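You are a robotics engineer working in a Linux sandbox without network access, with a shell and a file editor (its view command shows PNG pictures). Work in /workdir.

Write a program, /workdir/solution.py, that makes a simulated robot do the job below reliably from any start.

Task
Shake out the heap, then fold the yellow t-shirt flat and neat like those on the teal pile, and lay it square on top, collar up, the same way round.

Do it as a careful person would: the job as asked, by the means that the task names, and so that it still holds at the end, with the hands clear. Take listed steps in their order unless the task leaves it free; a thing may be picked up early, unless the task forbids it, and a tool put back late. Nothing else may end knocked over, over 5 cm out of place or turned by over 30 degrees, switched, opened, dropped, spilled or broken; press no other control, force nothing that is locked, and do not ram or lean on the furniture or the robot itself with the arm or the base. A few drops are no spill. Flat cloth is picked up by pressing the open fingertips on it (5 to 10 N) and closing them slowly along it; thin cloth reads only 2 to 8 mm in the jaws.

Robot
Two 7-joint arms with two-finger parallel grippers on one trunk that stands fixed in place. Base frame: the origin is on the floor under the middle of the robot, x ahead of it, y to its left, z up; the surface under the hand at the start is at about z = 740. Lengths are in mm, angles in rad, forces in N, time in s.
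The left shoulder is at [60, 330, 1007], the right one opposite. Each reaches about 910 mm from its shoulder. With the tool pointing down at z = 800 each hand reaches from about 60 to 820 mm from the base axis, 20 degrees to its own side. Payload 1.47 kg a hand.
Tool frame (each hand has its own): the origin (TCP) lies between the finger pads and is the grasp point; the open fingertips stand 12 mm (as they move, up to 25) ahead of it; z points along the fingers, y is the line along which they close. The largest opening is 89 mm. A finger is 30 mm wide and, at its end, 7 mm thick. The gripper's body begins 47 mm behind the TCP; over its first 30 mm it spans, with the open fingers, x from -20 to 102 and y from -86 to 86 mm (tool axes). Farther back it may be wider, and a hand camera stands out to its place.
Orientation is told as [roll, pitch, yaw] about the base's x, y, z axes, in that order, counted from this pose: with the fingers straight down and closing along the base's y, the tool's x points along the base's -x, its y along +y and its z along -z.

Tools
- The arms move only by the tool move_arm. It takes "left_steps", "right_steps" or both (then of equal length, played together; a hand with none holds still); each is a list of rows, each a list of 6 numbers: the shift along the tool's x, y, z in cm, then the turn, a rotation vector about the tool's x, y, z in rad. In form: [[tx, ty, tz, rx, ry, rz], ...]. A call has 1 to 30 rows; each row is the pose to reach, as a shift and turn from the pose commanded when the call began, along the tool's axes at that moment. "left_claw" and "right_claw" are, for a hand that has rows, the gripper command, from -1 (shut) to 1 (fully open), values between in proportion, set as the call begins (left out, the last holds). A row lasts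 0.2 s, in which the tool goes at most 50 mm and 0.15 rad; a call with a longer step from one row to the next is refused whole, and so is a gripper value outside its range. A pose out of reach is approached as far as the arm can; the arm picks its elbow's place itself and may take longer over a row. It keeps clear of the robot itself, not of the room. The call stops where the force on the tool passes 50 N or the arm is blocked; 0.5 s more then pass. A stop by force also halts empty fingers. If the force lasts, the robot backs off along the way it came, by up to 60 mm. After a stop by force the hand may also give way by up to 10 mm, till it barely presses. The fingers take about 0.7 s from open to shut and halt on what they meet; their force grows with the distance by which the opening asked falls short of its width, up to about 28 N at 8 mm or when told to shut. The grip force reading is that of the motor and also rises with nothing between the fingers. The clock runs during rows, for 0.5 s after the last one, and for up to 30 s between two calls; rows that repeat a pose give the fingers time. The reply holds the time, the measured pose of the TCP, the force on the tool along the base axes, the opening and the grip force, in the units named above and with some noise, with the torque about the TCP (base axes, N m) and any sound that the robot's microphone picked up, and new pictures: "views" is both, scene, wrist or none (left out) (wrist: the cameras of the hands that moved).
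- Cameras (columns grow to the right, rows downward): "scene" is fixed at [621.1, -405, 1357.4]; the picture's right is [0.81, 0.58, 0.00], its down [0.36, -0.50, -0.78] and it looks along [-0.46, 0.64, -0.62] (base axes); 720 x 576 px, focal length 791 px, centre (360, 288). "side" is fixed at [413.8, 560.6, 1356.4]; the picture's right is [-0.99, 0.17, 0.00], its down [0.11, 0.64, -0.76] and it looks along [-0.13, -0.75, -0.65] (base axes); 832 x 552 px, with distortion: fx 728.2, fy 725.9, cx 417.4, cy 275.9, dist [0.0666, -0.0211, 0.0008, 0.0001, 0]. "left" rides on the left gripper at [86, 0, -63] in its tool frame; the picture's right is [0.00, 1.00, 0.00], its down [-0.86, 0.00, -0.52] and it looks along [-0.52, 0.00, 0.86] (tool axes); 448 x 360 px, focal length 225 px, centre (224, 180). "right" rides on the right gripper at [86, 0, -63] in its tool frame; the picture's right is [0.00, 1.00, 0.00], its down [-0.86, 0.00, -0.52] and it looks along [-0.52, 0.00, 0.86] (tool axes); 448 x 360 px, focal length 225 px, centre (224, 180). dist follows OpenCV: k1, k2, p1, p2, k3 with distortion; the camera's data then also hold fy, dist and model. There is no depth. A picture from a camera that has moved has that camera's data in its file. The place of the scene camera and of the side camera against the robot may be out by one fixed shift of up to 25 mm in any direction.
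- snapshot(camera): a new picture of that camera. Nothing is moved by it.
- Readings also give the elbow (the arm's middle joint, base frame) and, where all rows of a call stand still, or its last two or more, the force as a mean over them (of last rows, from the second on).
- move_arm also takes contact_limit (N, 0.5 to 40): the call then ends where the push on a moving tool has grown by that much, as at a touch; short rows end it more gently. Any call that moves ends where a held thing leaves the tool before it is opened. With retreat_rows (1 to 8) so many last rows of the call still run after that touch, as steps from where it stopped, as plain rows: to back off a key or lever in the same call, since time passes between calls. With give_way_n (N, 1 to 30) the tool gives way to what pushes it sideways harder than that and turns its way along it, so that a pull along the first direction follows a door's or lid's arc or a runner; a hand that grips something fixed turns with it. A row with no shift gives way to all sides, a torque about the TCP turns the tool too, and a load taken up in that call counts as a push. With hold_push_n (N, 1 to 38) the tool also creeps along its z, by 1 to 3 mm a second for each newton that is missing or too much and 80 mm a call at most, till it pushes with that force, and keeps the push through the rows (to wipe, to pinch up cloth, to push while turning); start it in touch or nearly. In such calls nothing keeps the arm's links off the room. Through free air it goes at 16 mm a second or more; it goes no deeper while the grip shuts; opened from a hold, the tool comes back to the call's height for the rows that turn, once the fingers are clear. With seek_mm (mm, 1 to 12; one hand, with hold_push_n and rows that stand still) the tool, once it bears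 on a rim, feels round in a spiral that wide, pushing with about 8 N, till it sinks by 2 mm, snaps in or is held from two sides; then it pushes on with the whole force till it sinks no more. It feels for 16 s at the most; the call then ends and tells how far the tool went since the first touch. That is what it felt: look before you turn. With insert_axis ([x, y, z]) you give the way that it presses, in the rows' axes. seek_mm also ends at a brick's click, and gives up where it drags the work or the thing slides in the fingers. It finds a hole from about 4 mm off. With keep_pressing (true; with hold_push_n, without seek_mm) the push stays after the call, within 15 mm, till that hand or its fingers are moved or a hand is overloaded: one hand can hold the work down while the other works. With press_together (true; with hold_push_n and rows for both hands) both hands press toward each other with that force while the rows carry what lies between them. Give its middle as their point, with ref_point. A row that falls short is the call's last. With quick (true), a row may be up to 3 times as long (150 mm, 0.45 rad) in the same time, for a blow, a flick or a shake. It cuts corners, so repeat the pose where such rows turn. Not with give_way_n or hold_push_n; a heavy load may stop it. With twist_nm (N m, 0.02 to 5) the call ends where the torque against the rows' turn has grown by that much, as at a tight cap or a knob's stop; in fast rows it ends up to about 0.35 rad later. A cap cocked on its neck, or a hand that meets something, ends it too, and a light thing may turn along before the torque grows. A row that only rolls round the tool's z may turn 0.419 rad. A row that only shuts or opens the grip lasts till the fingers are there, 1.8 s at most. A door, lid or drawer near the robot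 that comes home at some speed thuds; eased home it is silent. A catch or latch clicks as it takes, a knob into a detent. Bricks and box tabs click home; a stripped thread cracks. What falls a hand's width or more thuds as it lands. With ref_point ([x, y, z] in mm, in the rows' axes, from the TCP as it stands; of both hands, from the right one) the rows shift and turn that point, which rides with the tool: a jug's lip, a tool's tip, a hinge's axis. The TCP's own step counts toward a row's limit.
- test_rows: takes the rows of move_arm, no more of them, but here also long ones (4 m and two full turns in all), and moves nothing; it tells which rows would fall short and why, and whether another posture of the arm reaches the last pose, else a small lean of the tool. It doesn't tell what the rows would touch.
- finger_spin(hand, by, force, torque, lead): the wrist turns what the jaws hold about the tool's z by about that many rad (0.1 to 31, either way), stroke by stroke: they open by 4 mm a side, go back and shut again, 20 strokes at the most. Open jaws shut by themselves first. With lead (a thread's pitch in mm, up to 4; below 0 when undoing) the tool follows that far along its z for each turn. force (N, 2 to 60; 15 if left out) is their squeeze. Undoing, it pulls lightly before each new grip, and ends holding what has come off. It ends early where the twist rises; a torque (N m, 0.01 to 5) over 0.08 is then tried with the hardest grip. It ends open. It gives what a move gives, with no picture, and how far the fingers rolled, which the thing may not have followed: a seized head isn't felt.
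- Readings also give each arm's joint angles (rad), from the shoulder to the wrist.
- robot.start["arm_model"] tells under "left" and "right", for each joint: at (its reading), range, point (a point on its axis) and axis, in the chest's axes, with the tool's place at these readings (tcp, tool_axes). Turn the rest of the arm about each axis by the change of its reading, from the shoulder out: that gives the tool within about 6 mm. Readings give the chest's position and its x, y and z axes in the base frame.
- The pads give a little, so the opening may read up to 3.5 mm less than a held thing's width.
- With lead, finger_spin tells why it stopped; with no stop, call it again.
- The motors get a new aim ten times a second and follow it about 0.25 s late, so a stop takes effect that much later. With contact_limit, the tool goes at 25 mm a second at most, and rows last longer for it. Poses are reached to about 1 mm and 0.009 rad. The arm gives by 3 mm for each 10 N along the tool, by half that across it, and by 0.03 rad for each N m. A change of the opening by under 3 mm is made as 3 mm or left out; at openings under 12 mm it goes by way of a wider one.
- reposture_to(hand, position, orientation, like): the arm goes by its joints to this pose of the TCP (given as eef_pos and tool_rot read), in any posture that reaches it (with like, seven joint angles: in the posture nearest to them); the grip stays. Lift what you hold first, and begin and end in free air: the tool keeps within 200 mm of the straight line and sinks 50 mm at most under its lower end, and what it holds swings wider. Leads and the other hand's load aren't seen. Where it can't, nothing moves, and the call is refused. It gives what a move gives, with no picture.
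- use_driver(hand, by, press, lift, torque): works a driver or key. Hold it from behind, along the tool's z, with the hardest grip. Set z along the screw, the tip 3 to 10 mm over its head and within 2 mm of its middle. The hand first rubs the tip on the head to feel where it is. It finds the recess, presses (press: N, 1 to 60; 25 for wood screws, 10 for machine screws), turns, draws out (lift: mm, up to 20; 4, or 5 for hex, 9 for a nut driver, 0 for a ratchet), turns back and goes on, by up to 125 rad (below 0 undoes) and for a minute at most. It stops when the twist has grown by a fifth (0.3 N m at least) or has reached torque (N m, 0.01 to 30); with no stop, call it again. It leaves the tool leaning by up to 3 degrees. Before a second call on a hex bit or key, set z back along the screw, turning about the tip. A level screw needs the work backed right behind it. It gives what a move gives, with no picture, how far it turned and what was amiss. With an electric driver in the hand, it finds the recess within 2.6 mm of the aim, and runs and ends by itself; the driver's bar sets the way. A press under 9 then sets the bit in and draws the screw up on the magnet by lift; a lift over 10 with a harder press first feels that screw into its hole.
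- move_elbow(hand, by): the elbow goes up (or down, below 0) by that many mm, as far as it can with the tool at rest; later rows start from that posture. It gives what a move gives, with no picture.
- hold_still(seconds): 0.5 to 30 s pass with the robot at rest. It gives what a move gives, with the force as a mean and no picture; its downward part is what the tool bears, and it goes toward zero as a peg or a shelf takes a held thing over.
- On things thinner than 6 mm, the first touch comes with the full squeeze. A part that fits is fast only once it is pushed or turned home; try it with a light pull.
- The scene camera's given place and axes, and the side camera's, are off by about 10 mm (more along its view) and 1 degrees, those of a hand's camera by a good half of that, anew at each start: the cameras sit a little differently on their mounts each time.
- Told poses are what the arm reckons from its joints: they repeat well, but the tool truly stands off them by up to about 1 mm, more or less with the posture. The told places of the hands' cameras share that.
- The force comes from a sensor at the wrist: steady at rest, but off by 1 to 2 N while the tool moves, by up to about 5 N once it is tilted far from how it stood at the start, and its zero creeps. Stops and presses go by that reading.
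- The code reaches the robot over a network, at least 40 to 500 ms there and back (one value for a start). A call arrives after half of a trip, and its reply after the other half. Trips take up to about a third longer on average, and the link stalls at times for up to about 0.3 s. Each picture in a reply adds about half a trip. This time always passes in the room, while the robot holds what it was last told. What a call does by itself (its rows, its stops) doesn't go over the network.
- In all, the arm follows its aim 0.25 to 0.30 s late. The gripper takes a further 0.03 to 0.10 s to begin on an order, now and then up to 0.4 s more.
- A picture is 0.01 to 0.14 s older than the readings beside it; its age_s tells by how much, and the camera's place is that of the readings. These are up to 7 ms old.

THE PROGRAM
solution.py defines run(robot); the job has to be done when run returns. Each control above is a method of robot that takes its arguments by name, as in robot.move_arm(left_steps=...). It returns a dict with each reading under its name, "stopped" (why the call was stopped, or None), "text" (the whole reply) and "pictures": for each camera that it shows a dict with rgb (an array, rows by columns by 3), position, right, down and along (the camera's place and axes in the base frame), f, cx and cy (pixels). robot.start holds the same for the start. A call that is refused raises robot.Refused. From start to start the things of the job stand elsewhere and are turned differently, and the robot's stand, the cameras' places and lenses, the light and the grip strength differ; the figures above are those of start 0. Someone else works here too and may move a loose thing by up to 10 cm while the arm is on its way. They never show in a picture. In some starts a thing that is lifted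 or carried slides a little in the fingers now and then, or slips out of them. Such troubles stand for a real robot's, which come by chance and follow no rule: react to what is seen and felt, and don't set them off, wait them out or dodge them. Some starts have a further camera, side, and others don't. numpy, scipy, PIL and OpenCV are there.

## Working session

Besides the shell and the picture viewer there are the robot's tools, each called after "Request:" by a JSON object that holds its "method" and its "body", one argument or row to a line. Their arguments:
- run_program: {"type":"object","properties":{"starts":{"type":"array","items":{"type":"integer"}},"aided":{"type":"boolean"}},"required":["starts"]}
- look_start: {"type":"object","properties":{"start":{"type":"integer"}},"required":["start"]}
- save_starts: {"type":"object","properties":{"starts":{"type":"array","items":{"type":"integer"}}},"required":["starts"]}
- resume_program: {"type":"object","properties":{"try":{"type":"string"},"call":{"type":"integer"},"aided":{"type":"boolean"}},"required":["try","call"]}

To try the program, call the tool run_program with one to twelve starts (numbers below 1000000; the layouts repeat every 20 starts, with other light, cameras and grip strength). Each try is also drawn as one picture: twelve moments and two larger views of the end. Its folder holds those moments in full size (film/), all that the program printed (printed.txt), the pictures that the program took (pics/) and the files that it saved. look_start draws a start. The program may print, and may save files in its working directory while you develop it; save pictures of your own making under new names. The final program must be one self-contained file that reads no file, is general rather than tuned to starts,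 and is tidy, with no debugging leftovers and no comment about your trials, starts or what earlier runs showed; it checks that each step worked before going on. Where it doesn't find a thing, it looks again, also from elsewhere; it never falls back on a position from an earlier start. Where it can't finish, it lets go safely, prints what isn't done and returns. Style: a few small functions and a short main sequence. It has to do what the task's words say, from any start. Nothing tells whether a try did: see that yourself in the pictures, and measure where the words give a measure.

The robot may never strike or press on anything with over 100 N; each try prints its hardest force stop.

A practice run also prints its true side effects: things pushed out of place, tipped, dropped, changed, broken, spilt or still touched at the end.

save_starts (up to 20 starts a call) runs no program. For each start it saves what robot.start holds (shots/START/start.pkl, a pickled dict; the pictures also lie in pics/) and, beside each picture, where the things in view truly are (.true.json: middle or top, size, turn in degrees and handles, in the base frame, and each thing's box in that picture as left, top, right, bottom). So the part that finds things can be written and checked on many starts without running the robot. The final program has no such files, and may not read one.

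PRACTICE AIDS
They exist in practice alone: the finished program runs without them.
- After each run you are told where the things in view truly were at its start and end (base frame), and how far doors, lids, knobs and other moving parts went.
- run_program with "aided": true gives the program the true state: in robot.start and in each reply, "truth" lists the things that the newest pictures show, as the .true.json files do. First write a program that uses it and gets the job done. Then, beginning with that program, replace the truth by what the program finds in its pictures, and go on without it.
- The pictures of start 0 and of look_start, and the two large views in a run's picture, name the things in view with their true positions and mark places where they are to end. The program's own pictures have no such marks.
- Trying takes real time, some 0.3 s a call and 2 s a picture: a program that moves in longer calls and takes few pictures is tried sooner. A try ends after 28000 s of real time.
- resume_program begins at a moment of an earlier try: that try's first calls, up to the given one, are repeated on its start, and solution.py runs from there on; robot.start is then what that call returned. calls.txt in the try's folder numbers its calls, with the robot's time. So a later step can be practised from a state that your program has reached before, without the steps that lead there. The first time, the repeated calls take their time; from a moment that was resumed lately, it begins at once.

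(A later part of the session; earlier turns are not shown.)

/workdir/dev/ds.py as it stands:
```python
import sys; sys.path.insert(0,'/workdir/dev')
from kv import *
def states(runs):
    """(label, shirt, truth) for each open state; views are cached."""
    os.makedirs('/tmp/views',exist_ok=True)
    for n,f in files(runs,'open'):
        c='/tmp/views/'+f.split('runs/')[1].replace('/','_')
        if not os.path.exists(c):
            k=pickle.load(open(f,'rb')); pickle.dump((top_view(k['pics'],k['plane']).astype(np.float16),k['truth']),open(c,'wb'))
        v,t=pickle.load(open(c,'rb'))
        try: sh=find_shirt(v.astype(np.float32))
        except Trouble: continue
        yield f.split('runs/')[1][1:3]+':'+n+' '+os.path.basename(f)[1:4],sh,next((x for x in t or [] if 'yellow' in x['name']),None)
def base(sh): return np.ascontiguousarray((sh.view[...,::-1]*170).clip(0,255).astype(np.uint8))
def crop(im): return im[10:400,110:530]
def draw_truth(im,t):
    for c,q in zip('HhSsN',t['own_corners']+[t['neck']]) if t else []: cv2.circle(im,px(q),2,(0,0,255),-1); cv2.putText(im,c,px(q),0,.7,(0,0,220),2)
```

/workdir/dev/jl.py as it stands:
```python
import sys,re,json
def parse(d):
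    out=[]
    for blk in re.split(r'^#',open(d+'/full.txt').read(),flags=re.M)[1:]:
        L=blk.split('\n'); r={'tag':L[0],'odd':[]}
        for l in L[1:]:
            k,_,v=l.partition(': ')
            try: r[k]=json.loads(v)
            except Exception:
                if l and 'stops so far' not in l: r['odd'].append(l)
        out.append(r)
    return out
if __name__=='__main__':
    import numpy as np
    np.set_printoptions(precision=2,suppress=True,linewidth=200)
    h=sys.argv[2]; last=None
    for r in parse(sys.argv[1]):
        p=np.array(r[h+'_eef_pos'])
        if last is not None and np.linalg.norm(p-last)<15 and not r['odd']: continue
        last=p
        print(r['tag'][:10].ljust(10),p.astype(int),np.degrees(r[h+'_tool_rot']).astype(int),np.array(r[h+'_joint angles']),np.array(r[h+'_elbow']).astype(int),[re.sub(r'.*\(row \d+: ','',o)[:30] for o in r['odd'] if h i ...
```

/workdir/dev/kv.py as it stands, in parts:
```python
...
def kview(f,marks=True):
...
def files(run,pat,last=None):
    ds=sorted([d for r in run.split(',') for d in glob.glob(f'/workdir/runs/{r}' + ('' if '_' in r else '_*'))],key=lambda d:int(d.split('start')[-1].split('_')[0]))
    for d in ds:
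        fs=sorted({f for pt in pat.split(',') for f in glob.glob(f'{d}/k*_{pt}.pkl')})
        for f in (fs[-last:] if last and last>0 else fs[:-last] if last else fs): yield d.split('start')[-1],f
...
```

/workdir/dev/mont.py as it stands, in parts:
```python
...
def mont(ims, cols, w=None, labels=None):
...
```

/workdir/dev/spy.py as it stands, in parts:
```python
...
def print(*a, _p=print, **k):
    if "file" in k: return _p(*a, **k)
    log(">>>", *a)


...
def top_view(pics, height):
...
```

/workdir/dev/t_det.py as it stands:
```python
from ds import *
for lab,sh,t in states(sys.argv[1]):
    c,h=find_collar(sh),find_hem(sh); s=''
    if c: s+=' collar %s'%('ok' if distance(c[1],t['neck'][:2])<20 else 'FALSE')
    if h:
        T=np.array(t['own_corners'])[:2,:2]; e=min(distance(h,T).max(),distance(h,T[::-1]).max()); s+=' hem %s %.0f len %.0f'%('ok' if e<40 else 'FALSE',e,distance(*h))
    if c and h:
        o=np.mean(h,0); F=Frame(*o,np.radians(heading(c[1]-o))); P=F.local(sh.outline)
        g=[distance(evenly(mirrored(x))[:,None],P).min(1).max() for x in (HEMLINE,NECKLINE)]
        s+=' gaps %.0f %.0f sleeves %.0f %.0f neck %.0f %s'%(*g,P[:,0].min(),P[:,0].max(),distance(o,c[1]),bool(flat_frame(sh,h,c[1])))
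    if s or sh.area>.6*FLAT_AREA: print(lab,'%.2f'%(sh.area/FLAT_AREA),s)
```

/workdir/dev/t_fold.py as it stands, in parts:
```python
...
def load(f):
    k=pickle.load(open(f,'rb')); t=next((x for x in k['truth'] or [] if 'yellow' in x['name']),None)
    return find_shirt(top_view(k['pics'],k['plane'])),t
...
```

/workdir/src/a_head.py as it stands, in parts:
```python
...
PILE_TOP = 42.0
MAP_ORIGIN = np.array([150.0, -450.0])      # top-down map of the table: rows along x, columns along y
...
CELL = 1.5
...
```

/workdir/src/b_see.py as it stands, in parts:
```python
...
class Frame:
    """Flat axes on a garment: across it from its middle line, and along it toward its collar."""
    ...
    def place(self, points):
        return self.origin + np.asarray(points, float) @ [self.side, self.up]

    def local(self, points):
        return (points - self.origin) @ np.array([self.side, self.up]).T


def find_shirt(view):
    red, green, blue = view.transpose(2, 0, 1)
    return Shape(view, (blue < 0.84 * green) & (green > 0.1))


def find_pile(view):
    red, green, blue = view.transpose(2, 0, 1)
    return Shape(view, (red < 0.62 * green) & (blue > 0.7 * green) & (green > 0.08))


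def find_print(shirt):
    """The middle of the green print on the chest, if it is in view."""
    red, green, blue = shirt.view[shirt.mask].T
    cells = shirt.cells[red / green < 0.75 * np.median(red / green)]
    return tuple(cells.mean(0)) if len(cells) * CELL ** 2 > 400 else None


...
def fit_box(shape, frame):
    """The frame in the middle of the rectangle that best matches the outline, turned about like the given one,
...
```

View /workdir/view/a.jpg

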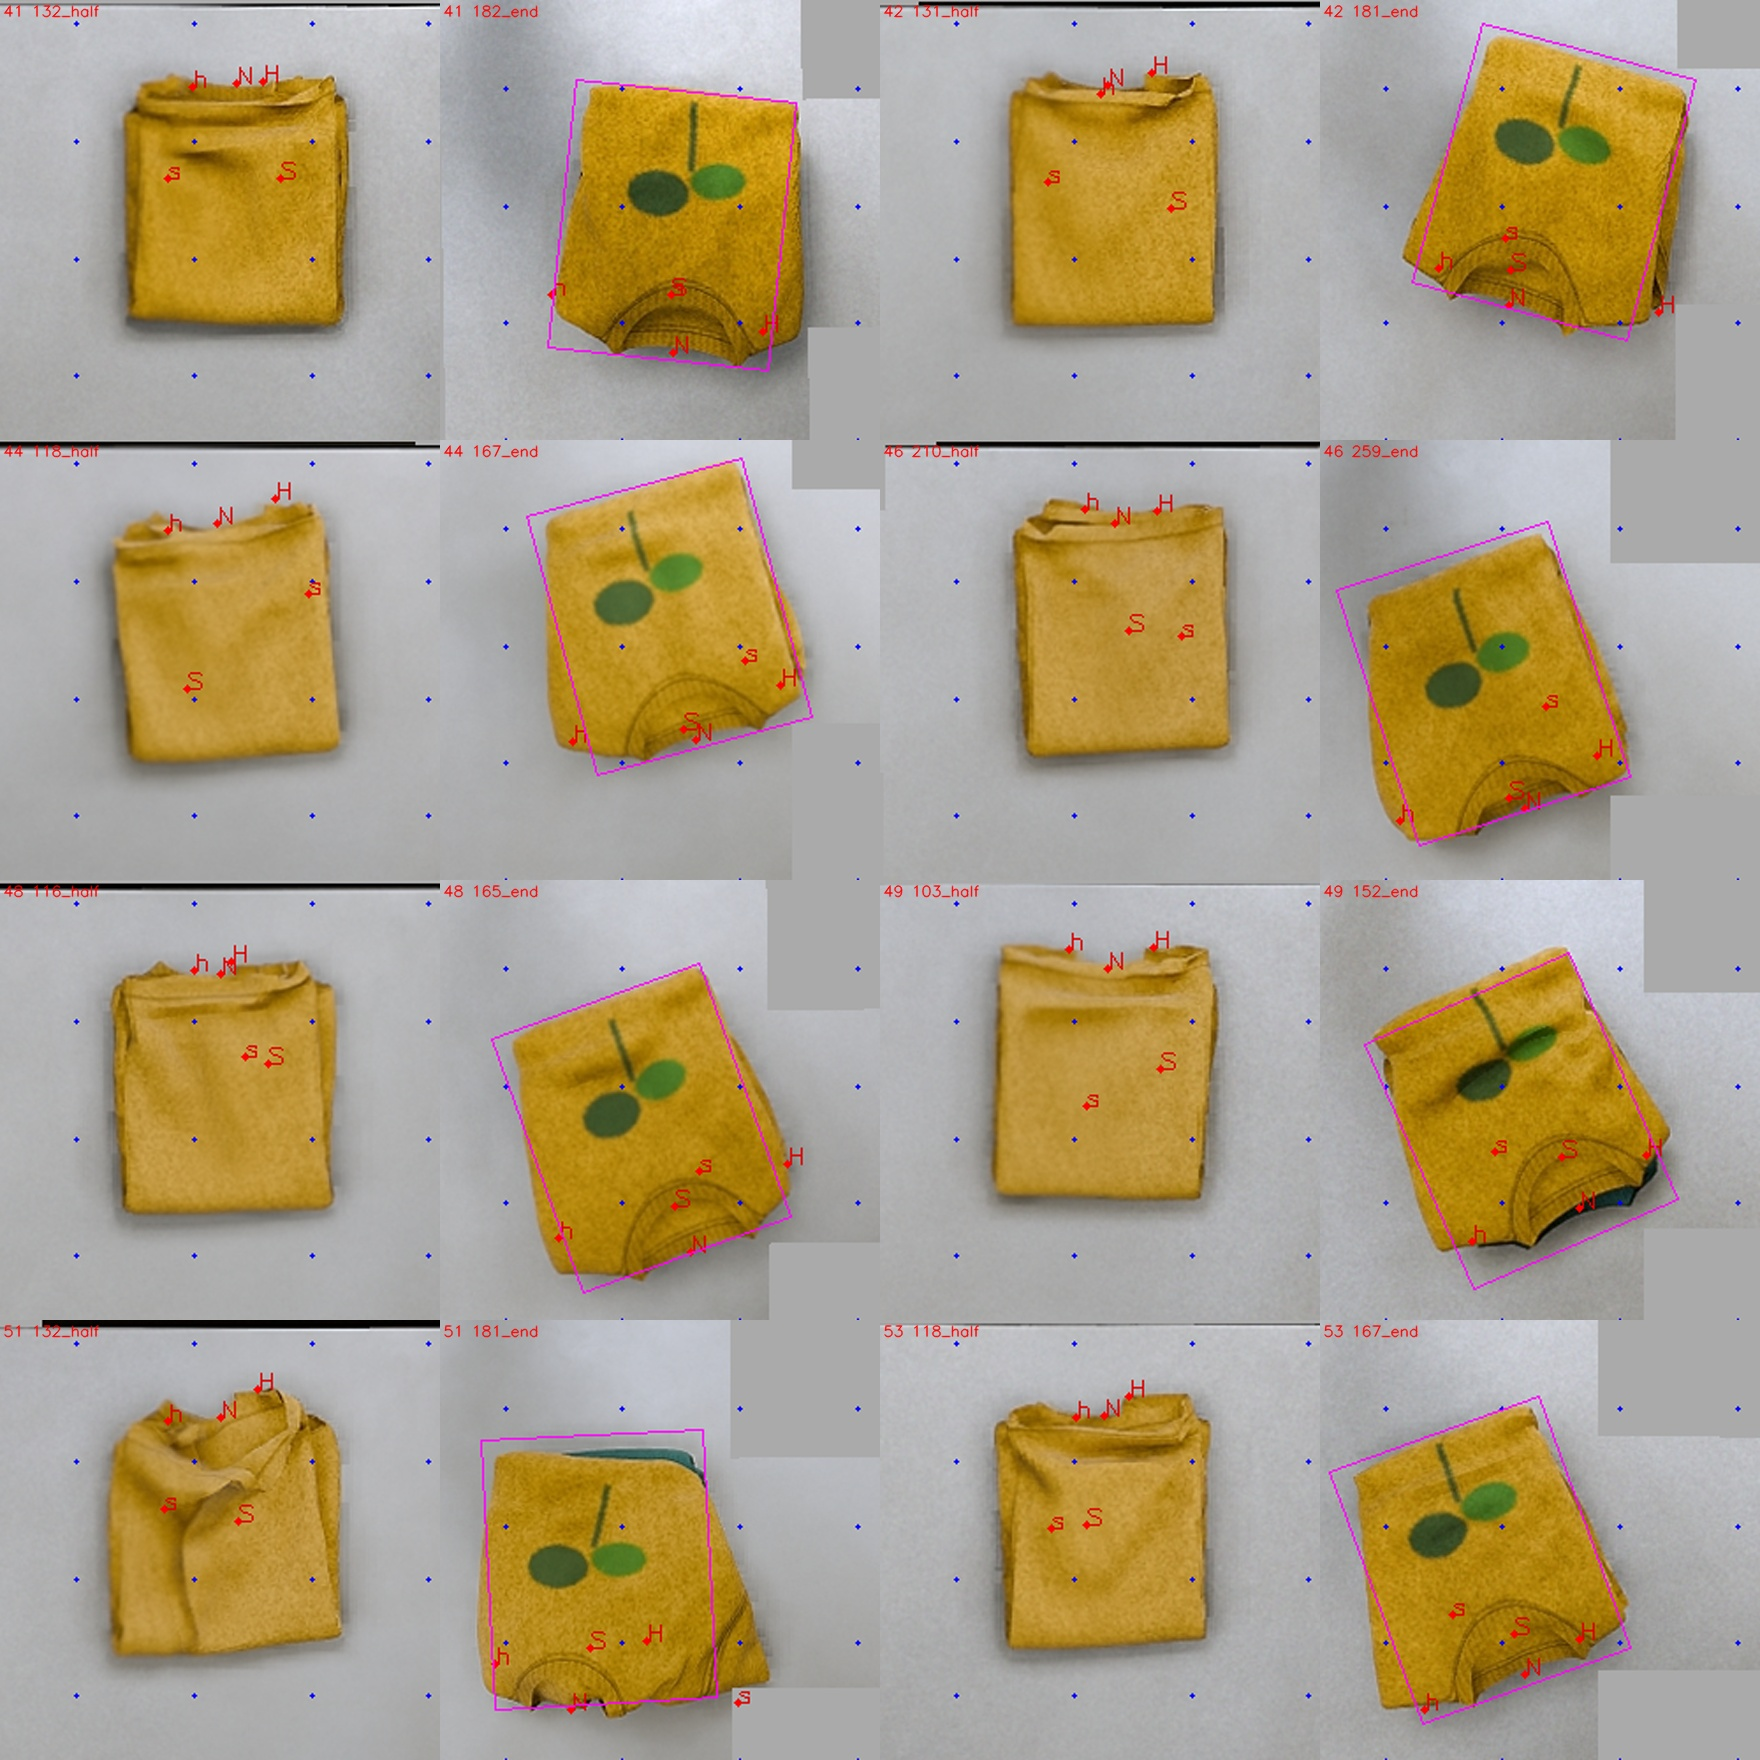

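```bash
cd /workdir/dev; python3 - <<'E'
from jl import *
import numpy as np,glob
np.set_printoptions(precision=2,suppress=True,linewidth=200)
for s in (41,42,44,46,48,49,51,53):
    R=parse('/workdir/runs/016_start%d'%s); i=[k for k,r in enumerate(R) if r['tag'].endswith(' stack')][1]
    print(s,'dt',round(R[i+1]['time_s']-R[i]['time_s'],1),'plain call 4 rows',round(R[i-3]['time_s']-R[i-4]['time_s'],1))
    for r in R[i:i+2]: print('   ',np.array(r['left_joint angles']),np.array(r['right_joint angles']),np.degrees(r['right_tool_rot']).round())
E
cat e8.py | head -60; grep -h -i -E 'swing|neck' ../runs/01[0-3]_start7/log.txt | head -40 | cut -c1-200
```

```text
41 dt 3.0 plain call 4 rows 1.4
    [-0.36 -0.15 -0.24  2.08 -0.05  0.96  0.89] [ 1.11  0.95  0.04  0.99  0.47  0.16 -0.77] [ 22.  58. -84.]
    [-0.07 -0.17 -0.64  2.45 -0.15  0.59  0.86] [ 1.13  1.07  0.2   1.15  0.52 -0.16 -0.9 ] [ 22.  58. -84.]
42 dt 2.9 plain call 4 rows 1.4
    [-0.38 -0.19 -0.2   2.1  -0.05  1.01  0.75] [ 1.12  0.88  0.04  1.04  0.19  0.28 -0.34] [   6.   54. -101.]
    [-0.28 -0.19 -0.42  2.46 -0.1   0.64  0.68] [ 1.24  1.   -0.    1.18  0.22  0.01 -0.3 ] [   6.   54. -101.]
44 dt 2.7 plain call 4 rows 1.7
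    [-0.53 -0.21 -0.18  2.09 -0.04  1.2   1.13] [ 1.07  0.95  0.16  1.    0.44  0.15 -1.13] [ 42.  50. -55.]
    [-0.19 -0.33 -0.6   2.51 -0.24  0.85  1.22] [ 0.98  1.03  0.45  1.3   0.46 -0.24 -1.35] [ 43.  50. -54.]
46 dt 2.0 plain call 4 rows 1.5
    [-0.48 -0.2  -0.05  2.11 -0.02  1.02  1.36] [ 0.98  0.95  0.15  1.    0.5   0.14 -1.35] [ 51.  43. -50.]
    [-0.5  -0.27 -0.07  2.56 -0.02  0.65  1.32] [ 0.81  1.02  0.55  1.33  0.52 -0.28 -1.62] [ 51.  44. -51.]
48 dt 2.9 plain call 4 rows 1.7
    [-0.41 -0.22 -0.19  2.12 -0.05  1.1   1.32] [ 1.01  0.95  0.16  0.99  0.48  0.16 -1.32] [ 49.  44. -49.]
    [-0.45 -0.29 -0.21  2.55 -0.09  0.73  1.3 ] [ 0.85  1.02  0.53  1.33  0.51 -0.25 -1.6 ] [ 49.  44. -49.]
49 dt 2.8 plain call 4 rows 1.5
    [-0.47 -0.25 -0.15  2.12 -0.05  1.16  1.4 ] [ 1.01  0.94  0.17  1.    0.48  0.15 -1.4 ] [ 52.  41. -45.]
    [-0.5  -0.34 -0.17  2.57 -0.08  0.8   1.39] [ 0.82  1.01  0.57  1.37  0.49 -0.28 -1.68] [ 52.  41. -45.]
51 dt 2.7 plain call 4 rows 1.4
    [-0.35 -0.18 -0.14  2.11 -0.04  0.94  1.15] [ 0.89  0.85  0.2   1.03  0.41  0.42 -0.98] [ 21.  50. -77.]
    [-0.39 -0.22 -0.18  2.52 -0.05  0.56  1.09] [ 0.84  0.88  0.39  1.38  0.47  0.03 -1.14] [ 20.  50. -77.]
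53 dt 2.9 plain call 4 rows 1.6
    [-0.47 -0.18 -0.06  2.09 -0.02  1.1   1.4 ] [ 0.96  0.94  0.15  0.99  0.5   0.2  -1.36] [ 48.  43. -50.]
    [-0.49 -0.26 -0.07  2.53 -0.03  0.73  1.38] [ 0.79  1.    0.54  1.36  0.53 -0.22 -1.65] [ 48.  43. -50.]


def fit_box(shape, up):
    """The frame and the half sizes of the rectangle that best matches the shape's outline."""
    def misfit(guess):
        return (np.abs(Frame(*guess[:3]).local(shape.outline)) - guess[3:]).max(1)
    first = [*shape.middle, np.radians(heading(up)), 95, 110]
    fit = least_squares(misfit, first, x_scale=[1, 1, 0.01, 1, 1], loss="cauchy", f_scale=5)
    return Frame(*fit.x[:3]), fit.x[3:], fit.fun


def where(arms, pile, name):
    peek(arms, name, "scene")
    t = [t for t in arms.robot.truth if "yellow" in t["name"]][0]
    log(name, "neck", np.round(pile.local(np.array(t["neck"][:2]))), t["neck"][2], "hems", np.round(pile.local(np.array(t["own_corners"])[:2, :2])).tolist(), [c[2] for c in t["own_corners"][:2]])



def transfer(arms, frame, size, pile, level, LEAN, name):
    spots = assign(arms, *[frame.place((s * (size[0] - 18), 12 - size[1])) for s in (1, -1)])
    line = unit(spots["left"] - spots["right"])
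    half = np.linalg.norm(spots["left"] - spots["right"]) / 2
    near = {"left": 270, "right": 90}
    pinch(arms, {h: (p, yaw_for(h, frame.up, near[h])) for h, p in spots.items()}, opening=44, level=level, leans={"right": LEAN * line})

    def both(centre, z, line):
        return {h: pose(centre + SIDE[h] * half * line, z, yaw_for(h, across(line), near[h]), line * LEAN * (h == "right")) for h in HANDS}
    def go(*ws, **kw): arms.go({h: [w[h] for w in ws] for h in HANDS}, **kw)
    mid = (spots["left"] + spots["right"]) / 2
    hang = 2 * size[1] - 5
    go(both(mid + frame.up * 30, level + 50, line), both(mid + frame.up * 110, level + hang - 40, line), both(mid + frame.up * 110, hang + 70, line), step=30)
    far = 60
    while np.linalg.norm(pile.place((-half, far)) - arms.shoulder["right"][:2]) > 890: far -= 2
    log("far", far, "hang", hang)
    def at(s, z): return both(pile.place((0, s)), 42 + z, pile.side)
    go(at(far - 40, hang + 28), at(far, hang + 25), step=30)
    leans = {h: arms.at(h)[4:] for h in HANDS}
    log("leans", leans)
    peek(arms, name + "hang", "scene", "side", "left", "right")
    way = [(-90, 25), (-180, 25), (-90, 25), (0, 25), (-20, -40), (-60, -100)]
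    arms.play({h: [np.r_[at(far + s, hang + z)[h][:4], leans[h]] for s, z in way] for h in HANDS}, quick=True)
    where(arms, pile, name + "swung")
    go(at(-size[1] + 45, 40), at(-size[1] + 4, 12), step=20)
    where(arms, pile, name + "laid")
    release(arms, HANDS, -pile.up, name + "rel", 44)


def run(robot):
    arms = dev_arms(robot)
    pack = find_shirt(look(arms, "half", plane=TABLE + 10))
    pile = Frame(401, 538, np.radians(9))
    frame, size, miss = fit_box(pack, (-1, 0))
    transfer(arms, frame, size, pile, 12, 45, "a")
    pack = find_shirt(pile_look(arms, pile, "end"))
    frame, size, miss = fit_box(pack, pile.up)
    log("on pile", pile.local(frame.origin), heading(frame.up), size, miss.max(), miss.min())
    transfer(arms, frame, size, pile, 54, 55, "b")
    pack = find_shirt(pile_look(arms, pile, "end2"))
    frame, size, miss = fit_box(pack, pile.up)
    log("on pile", pile.local(frame.origin), heading(frame.up), size, miss.max(), miss.min())
#3 keep start own [[513, -131, 743], [499, 183, 749], [252, 225, 741], [232, -214, 741]] neck [305.0, 24.0, 742.0] open 0.67 top 767.0
#5 keep start own [[513, -131, 743], [499, 183, 749], [252, 225, 741], [232, -214, 741]] neck [305.0, 24.0, 742.0] open 0.67 top 767.0
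#19 keep hem own [[279, -220, 742], [597, -224, 749], [606, 90, 741], [276, 85, 741]] neck [432.0, 198.0, 742.0] open 0.94 top 772.0
#38 keep flat own [[663, 190, 743], [665, -128, 744], [372, -192, 746], [369, 227, 746]] neck [249.0, 22.0, 742.0] open 0.93 top 768.0
#48 keep side1 own [[671, 179, 744], [661, -5, 755], [365, 71, 761], [372, 230, 741]] neck [251.0, 24.0, 743.0] open 0.73 top 775.0
#57 keep side2 own [[665, 79, 758], [664, -2, 755], [367, 45, 756], [373, 4, 760]] neck [254.0, 6.0, 743.0] open 0.55 top 771.0
#68 keep half own [[253, 75, 752], [260, -13, 744], [365, 52, 755], [369, 6, 760]] neck [255.0, 4.0, 742.0] open 0.29 top 784.0
#94 keep end own [[342, 641, 758], [359, 477, 786], [315, 545, 796], [322, 538, 787]] neck [400.0, 529.0, 783.0] open 0.3 top 811.0
#107 keep end2 own [[343, 642, 756], [360, 478, 787], [347, 549, 793], [337, 542, 786]] neck [493.0, 541.0, 783.0] open 0.34 top 820.0
#3 keep half own [[253, 75, 752], [260, -13, 744], [365, 52, 755], [369, 6, 760]] neck [255.0, 4.0, 742.0] open 0.29 top 784.0
hanging neck [-27.  68.] 805.0 hems [[75.0, 35.0], [-40.0, 33.0]] [823.0, 841.0]
v0 neck [-23.  65.] 785.0 hems [[85.0, 40.0], [-42.0, 31.0]] [786.0, 790.0]
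v1 neck [-14. 119.] 767.0 hems [[95.0, 73.0], [-45.0, 63.0]] [786.0, 789.0]
v2 neck [-14. 120.] 769.0 hems [[90.0, 77.0], [-50.0, 61.0]] [787.0, 788.0]
v3 neck [-13. 122.] 752.0 hems [[101.0, 91.0], [-57.0, 80.0]] [782.0, 787.0]
#3 keep half own [[253, 75, 752], [260, -13, 744], [365, 52, 755], [369, 6, 760]] neck [255.0, 4.0, 742.0] open 0.29 top 784.0
aswung neck [-10. 127.] 750.0 hems [[105.0, 87.0], [-63.0, 74.0]] [779.0, 786.0]
alaid neck [-19.  95.] 783.0 hems [[109.0, 62.0], [-72.0, 52.0]] [788.0, 789.0]
#24 keep end own [[445, 655, 786], [465, 475, 789], [417, 546, 797], [426, 544, 786]] neck [497.0, 533.0, 783.0] open 0.32 top 813.0
bswung neck [-15.  38.] 835.0 hems [[89.0, -6.0], [-63.0, 39.0]] [840.0, 845.0]
blaid neck [-10.   6.] 783.0 hems [[103.0, -35.0], [-70.0, 2.0]] [781.0, 787.0]
#46 keep end2 own [[340, 642, 786], [413, 469, 788], [381, 515, 783], [366, 545, 784]] neck [409.0, 530.0, 783.0] open 0.27 top 840.0
```

```bash
cd /workdir; python3 dev/kv.py 016_start40,016_start43,016_start57,016_start58 open 7 280
```

```text
(no output)
```

View /workdir/view/a.jpg

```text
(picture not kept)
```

```bash
cd /workdir/dev; python3 t_fold.py 016; grep -E 'fit_box|Starting' ../runs/016_start{40,57,51}/log.txt; grep -E 'fold_hem_up' ../runs/016_start51/log.txt | cut -c1-200; python3 t_det.py 016 | grep True; python3 - <<'E'
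from kv import *
ims=[];labs=[]
for d in sorted(glob.glob('/workdir/runs/016_*')):
    fs=sorted(glob.glob(d+'/k*.pkl'))
    for i,f in enumerate(fs):
        if 'side' in f and 'open' in fs[i-1]:
            for g in fs[i-1:i+2]:
                im=kview(g); ims.append(im[:380,35:415] if 'open' in g else im); labs.append(d[-2:]+' '+os.path.basename(g)[1:-4])
cv2.imwrite('/workdir/view/a.jpg',mont(ims,6,320,labs))
E
```

```text
40 70 grip [206. 286.] end [-22. 296.] d 112 edge sh 87 86 mid 89 mirror 92 geo 114 | hem mirror 102 edge 87 neck [  6. 415.]
40 80 grip [222. 305.] end [-28. 322.] d 106 edge sh 90 90 mid 84 mirror 97 geo 108 | hem mirror 87 edge 72 neck [  4. 413.]
41 111 grip [235. 322.] end [-35. 341.] d 105 edge sh 98 97 mid 91 mirror 100 geo 104 | hem mirror 89 edge 85 neck [  6. 421.]
41 121 grip [240. 323.] end [-38. 332.] d 108 edge sh 102 101 mid 102 mirror 101 geo 104 | hem mirror 101 edge 99 neck [  8. 419.]
42 110 grip [204. 283.] end [-26. 298.] d 114 edge sh 86 85 mid 88 mirror 89 geo 113 | hem mirror 90 edge 79 neck [  5. 418.]
42 120 grip [233. 320.] end [-32. 330.] d 104 edge sh 95 95 mid 95 mirror 101 geo 106 | hem mirror 99 edge 96 neck [  6. 416.]
44 98 grip [182. 257.] end [-19. 272.] d 130 edge sh 92 93 mid 92 mirror 82 geo 124 | hem mirror 93 edge 88 neck [  6. 416.]
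44 107 grip [169. 353.] end [ 38. 365.] d 36 edge sh 92 92 mid 101 mirror 104 geo 110 | hem mirror 97 edge 104 neck [  1. 421.]
46 190 grip [202. 283.] end [-18. 294.] d 112 edge sh 86 86 mid 90 mirror 92 geo 116 | hem mirror 95 edge 99 neck [  2. 405.]
46 199 grip [177. 272.] end [  3. 285.] d 114 edge sh 98 93 mid 94 mirror 90 geo 127 | hem mirror 94 edge 91 neck [  4. 404.]
48 96 grip [233. 319.] end [-20. 338.] d 104 edge sh 99 99 mid 95 mirror 106 geo 111 | hem mirror 94 edge 91 neck [  9. 416.]
48 105 grip [190. 344.] end [  5. 353.] d 56 edge sh 94 94 mid 94 mirror 98 geo 103 | hem mirror 96 edge 88 neck [ -0. 414.]
49 82 grip [235. 320.] end [-34. 330.] d 105 edge sh 97 101 mid 103 mirror 100 geo 105 | hem mirror 99 edge 101 neck [  7. 416.]
49 92 grip [197. 271.] end [-28. 286.] d 122 edge sh 90 83 mid 84 mirror 84 geo 115 | hem mirror 92 edge 94 neck [  3. 412.]
51 112 grip [191. 295.] end [ -3. 312.] d 97 edge sh 91 94 mid 93 mirror 94 geo 117 | hem mirror 88 edge 77 neck [ -2. 405.]
51 121 grip [248. 309.] end [-36. 320.] d 122 edge sh 110 109 mid 106 mirror 106 geo 111 | hem mirror 101 edge 96 neck [ 11. 402.]
53 98 grip [201. 303.] end [ -9. 317.] d 95 edge sh 94 93 mid 94 mirror 96 geo 113 | hem mirror 98 edge 98 neck [  4. 419.]
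53 107 grip [212. 298.] end [-32. 311.] d 105 edge sh 88 87 mid 86 mirror 90 geo 106 | hem mirror 90 edge 86 neck [  7. 417.]
57 70 grip [180. 335.] end [ 32. 351.] d 57 edge sh 95 95 mid 102 mirror 106 geo 116 | hem mirror 91 edge 89 neck [ -0. 403.]
57 79 grip [225. 290.] end [-29. 303.] d 119 edge sh 91 92 mid 96 mirror 98 geo 114 | hem mirror 99 edge 92 neck [  4. 399.]
../runs/016_start40/log.txt:    fit_box (([462.0, 13.0], np.float64(175.9)), [164.0, 421.0], 4.3)
../runs/016_start40/log.txt:>>> Starting over: the sides are not folded evenly
../runs/016_start57/log.txt:    fit_box (([448.0, 27.0], np.float64(-179.3)), [186.0, 419.0], 7.2)
../runs/016_start57/log.txt:>>> Starting over: the sides are not folded evenly
../runs/016_start51/log.txt:    fit_box (([469.0, 25.0], np.float64(-180.2)), [191.0, 420.0], 4.7)
../runs/016_start51/log.txt:    fit_box (([359.0, 25.0], np.float64(-177.9)), [197.0, 207.0], 3.4)
../runs/016_start51/log.txt:    fit_box (([435.0, 486.0], np.float64(2.8)), [174.0, 202.0], 2.5)
#122 fold_hem_up/fold_over/pinch t=297.3 wall=2490 l:[670 100 778] w29.7 F[1 0 0] r:[664 -31 778] w29.7 F[0 0 0]
#123 fold_hem_up/fold_over/pinch t=298.7 wall=2502 l:[671  99 768] w30.0 F[0 1 7] r:[664 -30 769] w30.0 F[-1 -1  6]
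#124 fold_hem_up/fold_over/pinch t=301.0 wall=2525 l:[671  98 768] w3.3 F[-1  0  7] r:[665 -29 769] w2.6 F[-1  0  7]
#125 fold/fold_hem_up/fold_over t=305.6 wall=2567 l:[269  88 788] w3.3 F[1 0 0] r:[284 -43 790] w2.6 F[0 0 0]
#126 fold_hem_up/fold_over/release t=306.8 wall=2579 l:[269  88 788] w34.0 F[1 0 0] r:[285 -44 789] w33.7 F[0 0 0]
#127 fold_hem_up/fold_over/release t=308.8 wall=2592 l:[229  86 858] w34.0 F[1 0 0] r:[245 -45 860] w33.7 F[0 0 0]
#128 fold/fold_hem_up/look t=314.6 wall=2598 l:[ 368  209 1043] w88.8 F[1 0 0] r:[ 368 -171 1042] w88.8 F[1 0 0]
#129 fold_hem_up/look/elbow_up t=317.0 wall=2601 l:[ 369  210 1043] w88.8 F[2 0 1] r:[ 368 -171 1042] w88.8 F[0 0 0]
#130 fold_hem_up/look/elbow_up t=319.4 wall=2605 l:[ 369  210 1043] w88.8 F[1 1 1] r:[ 368 -171 1042] w88.8 F[1 0 0]
16:40 061 1.01  collar ok hem ok 13 len 292 gaps 7 7 sleeves -237 214 neck 421 True
16:41 059 1.03  collar ok hem ok 11 len 316 gaps 12 17 sleeves -210 221 neck 431 True
16:41 087 1.01  collar ok hem ok 3 len 310 gaps 12 17 sleeves -215 185 neck 430 True
16:41 101 1.07  collar ok hem ok 11 len 316 gaps 9 9 sleeves -254 247 neck 423 True
16:42 059 1.02  collar ok hem ok 10 len 310 gaps 10 10 sleeves -203 241 neck 423 True
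16:42 087 1.03  collar ok hem ok 7 len 318 gaps 11 9 sleeves -218 206 neck 423 True
16:42 101 1.05  collar ok hem ok 8 len 311 gaps 12 7 sleeves -249 217 neck 420 True
16:43 181 1.01  collar ok hem ok 17 len 311 gaps 13 10 sleeves -212 190 neck 416 True
16:44 089 0.99  collar ok hem ok 9 len 296 gaps 8 10 sleeves -189 192 neck 420 True
16:46 167 1.06  collar ok hem ok 5 len 312 gaps 12 6 sleeves -244 244 neck 417 True
16:46 181 0.98  collar ok hem ok 5 len 297 gaps 10 9 sleeves -187 216 neck 406 True
16:48 073 1.03  collar ok hem ok 8 len 315 gaps 9 9 sleeves -204 213 neck 423 True
16:48 087 1.05  collar ok hem ok 6 len 311 gaps 12 9 sleeves -214 240 neck 419 True
16:49 059 1.05  collar ok hem ok 9 len 313 gaps 14 10 sleeves -247 227 neck 424 True
16:49 073 1.05  collar ok hem ok 6 len 316 gaps 14 4 sleeves -217 247 neck 418 True
16:51 088 1.04  collar ok hem ok 9 len 321 gaps 12 16 sleeves -200 209 neck 429 True
16:51 103 1.01  collar ok hem ok 17 len 290 gaps 10 7 sleeves -254 206 neck 409 True
16:53 074 1.04  collar ok hem ok 17 len 309 gaps 20 10 sleeves -244 200 neck 409 True
16:53 089 1.05  collar ok hem ok 5 len 310 gaps 11 11 sleeves -228 209 neck 423 True
16:57 061 0.97  collar ok hem ok 11 len 291 gaps 22 11 sleeves -234 192 neck 404 True
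```

View /workdir/view/a.jpg

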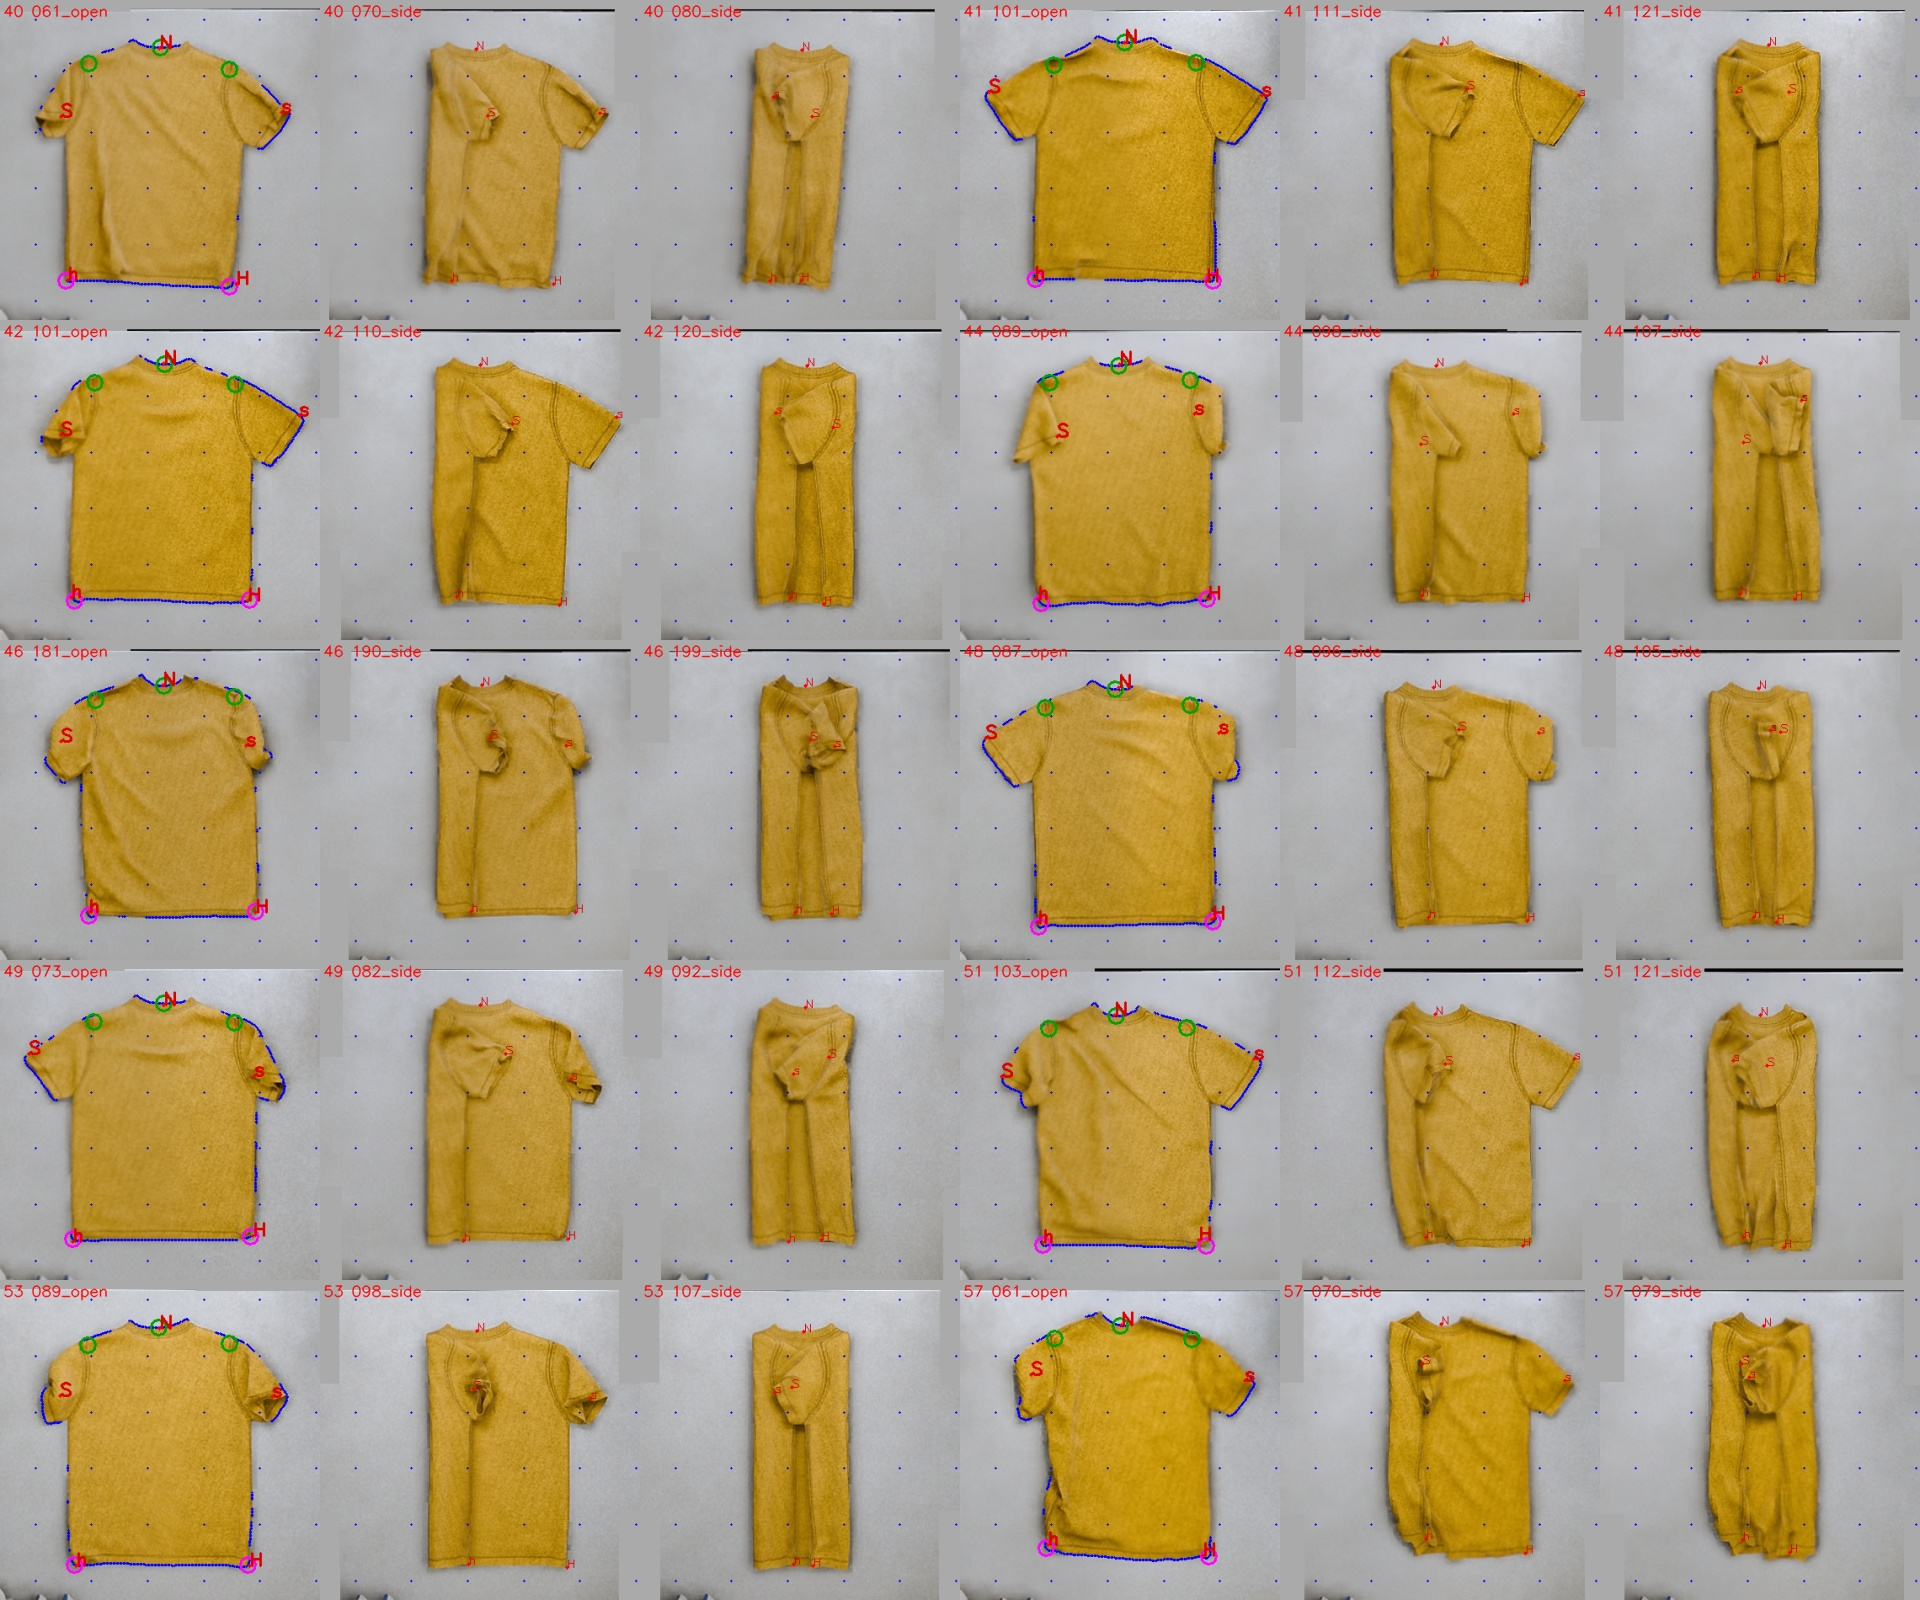

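```bash
cd /workdir/dev; cat > t_chk.py <<'E'
from ds import *
import re
ims=[];labs=[]
for n,f in files(sys.argv[1],'end*'):
    k=pickle.load(open(f,'rb'))
    if 'plane' not in k: continue
    pf=[g for g in sorted(glob.glob(os.path.dirname(f)+'/k*_pile.pkl')) if os.path.basename(g)<os.path.basename(f)][-1]; kp=pickle.load(open(pf,'rb'))
    pile=fit_box(find_pile(top_view(kp['pics'],kp['plane'])),Frame(0,0,0))[0]
    sh=find_shirt(top_view(k['pics'],PILE_TOP+16)); P=pile.local(sh.outline); box,size,out=fit_box(sh,pile)
    red=sh.view[...,0]; L=pile.local(sh.cells); ok=(np.abs(L[:,0])<70)&(L[:,1]>-95)&(L[:,1]<45)
    good=sh.mask&(red/sh.view[...,1]>0.9*np.median((red/sh.view[...,1])[sh.mask])); good=cv2.erode(good.astype(np.uint8),np.ones((7,7)))>0
    bl=lambda s:cv2.GaussianBlur(red*good,(0,0),s)/(cv2.GaussianBlur(good*1.,(0,0),s)+1e-9)
    r=(bl(2)/bl(20))[sh.mask][ok&good[sh.mask]]
    s='%s %s lo %s hi %s box %s ang %.0f out %.0f print %s shade %.2f %.2f'%(n,os.path.basename(f)[1:4],P.min(0).round(),P.max(0).round(),size.round(),np.degrees(box.angle-pile.angle),out,pile.local(np.array(find_print(sh) or (0,0))).round(),*np.percentile(r,(1,4)))
    y=[t for t in k['truth'] or [] if 'yellow' in t['name']]
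    if y: s+=' | true %s neck %s top %.0f'%(pile.local(np.array(y[0]['corners'])[:,:2]).round().astype(int).tolist(),pile.local(np.array(y[0]['neck'][:2])).round(),y[0]['top_z']-782)
    print(s)
    g=np.indices((300,300)).transpose(1,2,0)[...,::-1]*[-1,-1]+150
    uv=((pile.place(g)-MAP_ORIGIN)/CELL).astype(np.float32)
    im=cv2.remap(base(sh),uv[...,1],uv[...,0],cv2.INTER_CUBIC); cv2.rectangle(im,(150-94,150-114),(150+94,150+114),(255,0,255),1); ims.append(im); labs.append(n+' '+os.path.basename(f)[1:4])
cv2.imwrite('/workdir/view/a.jpg',mont(ims,5,380,labs))
E
python3 t_chk.py 014,015,016
```

```text
17 118 lo [-107. -125.] hi [116. 111.] box [204. 218.] ang 1 out 14 print [-27. -29.] shade 0.94 0.97 | true [[-100, -114], [-111, 89], [114, 73], [83, -123]] neck [-33.  97.] top 31
28 140 lo [ -99. -139.] hi [102. 111.] box [188. 237.] ang -2 out 7 print [ -7. -22.] shade 0.89 0.93 | true [[83, -125], [-86, -127], [-101, 91], [96, 92]] neck [ -8. 103.] top 37
29 130 lo [-102. -128.] hi [102. 119.] box [183. 232.] ang -6 out 14 print [ -7. -26.] shade 0.70 0.78 | true [[71, -126], [-79, -123], [-108, 95], [73, 102]] neck [-18. 108.] top 37
30 185 lo [ -92. -126.] hi [ 99. 119.] box [178. 227.] ang -4 out 11 print [ -4. -32.] shade 0.91 0.93 | true [[-68, -125], [-95, 87], [98, 96], [87, -112]] neck [-10. 106.] top 37
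31 102 lo [-100. -127.] hi [ 89. 133.] box [170. 244.] ang -6 out 9 print [-10. -14.] shade 0.91 0.95 | true [[-73, -124], [-91, 123], [64, 123], [84, -114]] neck [-36. 120.] top 38
32 209 lo [ -94. -129.] hi [102. 117.] box [182. 230.] ang 4 out 4 print [  2. -19.] shade 0.86 0.92 | true [[84, -119], [-90, -126], [-77, 103], [97, 99]] neck [ 15. 108.] top 34
38 131 lo [ -85. -144.] hi [104.  96.] box [178. 222.] ang 3 out 5 print [  1. -39.] shade 0.68 0.79 | true [[-75, -138], [-66, 76], [108, 64], [86, -145]] neck [21. 80.] top 37
41 182 lo [ -95. -109.] hi [114. 119.] box [195. 218.] ang -0 out 9 print [  3. -28.] shade 0.92 0.94 | true [[-85, -99], [-93, 88], [113, 91], [85, -105]] neck [  8. 115.] top 41
42 181 lo [-109. -107.] hi [113. 124.] box [203. 217.] ang -4 out 11 print [-12. -30.] shade 0.92 0.95 | true [[-82, -106], [-109, 95], [114, 94], [87, -99]] neck [-12. 113.] top 34
44 167 lo [-120. -110.] hi [101. 116.] box [204. 214.] ang 3 out 13 print [-14. -24.] shade 0.91 0.96 | true [[84, -108], [-85, -92], [-132, 90], [89, 96]] neck [ -7. 111.] top 31
46 259 lo [-114. -103.] hi [102. 121.] box [206. 213.] ang 3 out 8 print [ -3. -11.] shade 0.92 0.93 | true [[84, -101], [-72, -96], [-120, 94], [94, 104]] neck [ -2. 114.] top 30
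48 165 lo [-112. -112.] hi [108. 122.] box [205. 223.] ang 1 out 10 print [  1. -24.] shade 0.81 0.89 | true [[91, -102], [-78, -102], [-118, 94], [100, 95]] neck [  1. 115.] top 35
49 152 lo [-111. -121.] hi [109. 105.] box [201. 210.] ang 0 out 11 print [ 11. -31.] shade 0.81 0.89 | true [[92, -106], [-79, -105], [-108, 79], [110, 69]] neck [12. 92.] top 38
51 181 lo [-111. -101.] hi [133. 127.] box [226. 208.] ang -5 out 18 print [-13. -11.] shade 0.93 0.94 | true [[79, -73], [-93, -100], [-121, 104], [139, 113]] neck [-36. 119.] top 35
53 167 lo [-119. -106.] hi [105. 119.] box [201. 211.] ang 4 out 19 print [ -2. -33.] shade 0.93 0.95 | true [[85, -99], [-75, -94], [-117, 96], [101, 95]] neck [  2. 110.] top 30/workdir/dev/t_chk.py:13: RuntimeWarning: invalid value encountered in divide
  r=(bl(2)/bl(20))[sh.mask][ok&good[sh.mask]]
```

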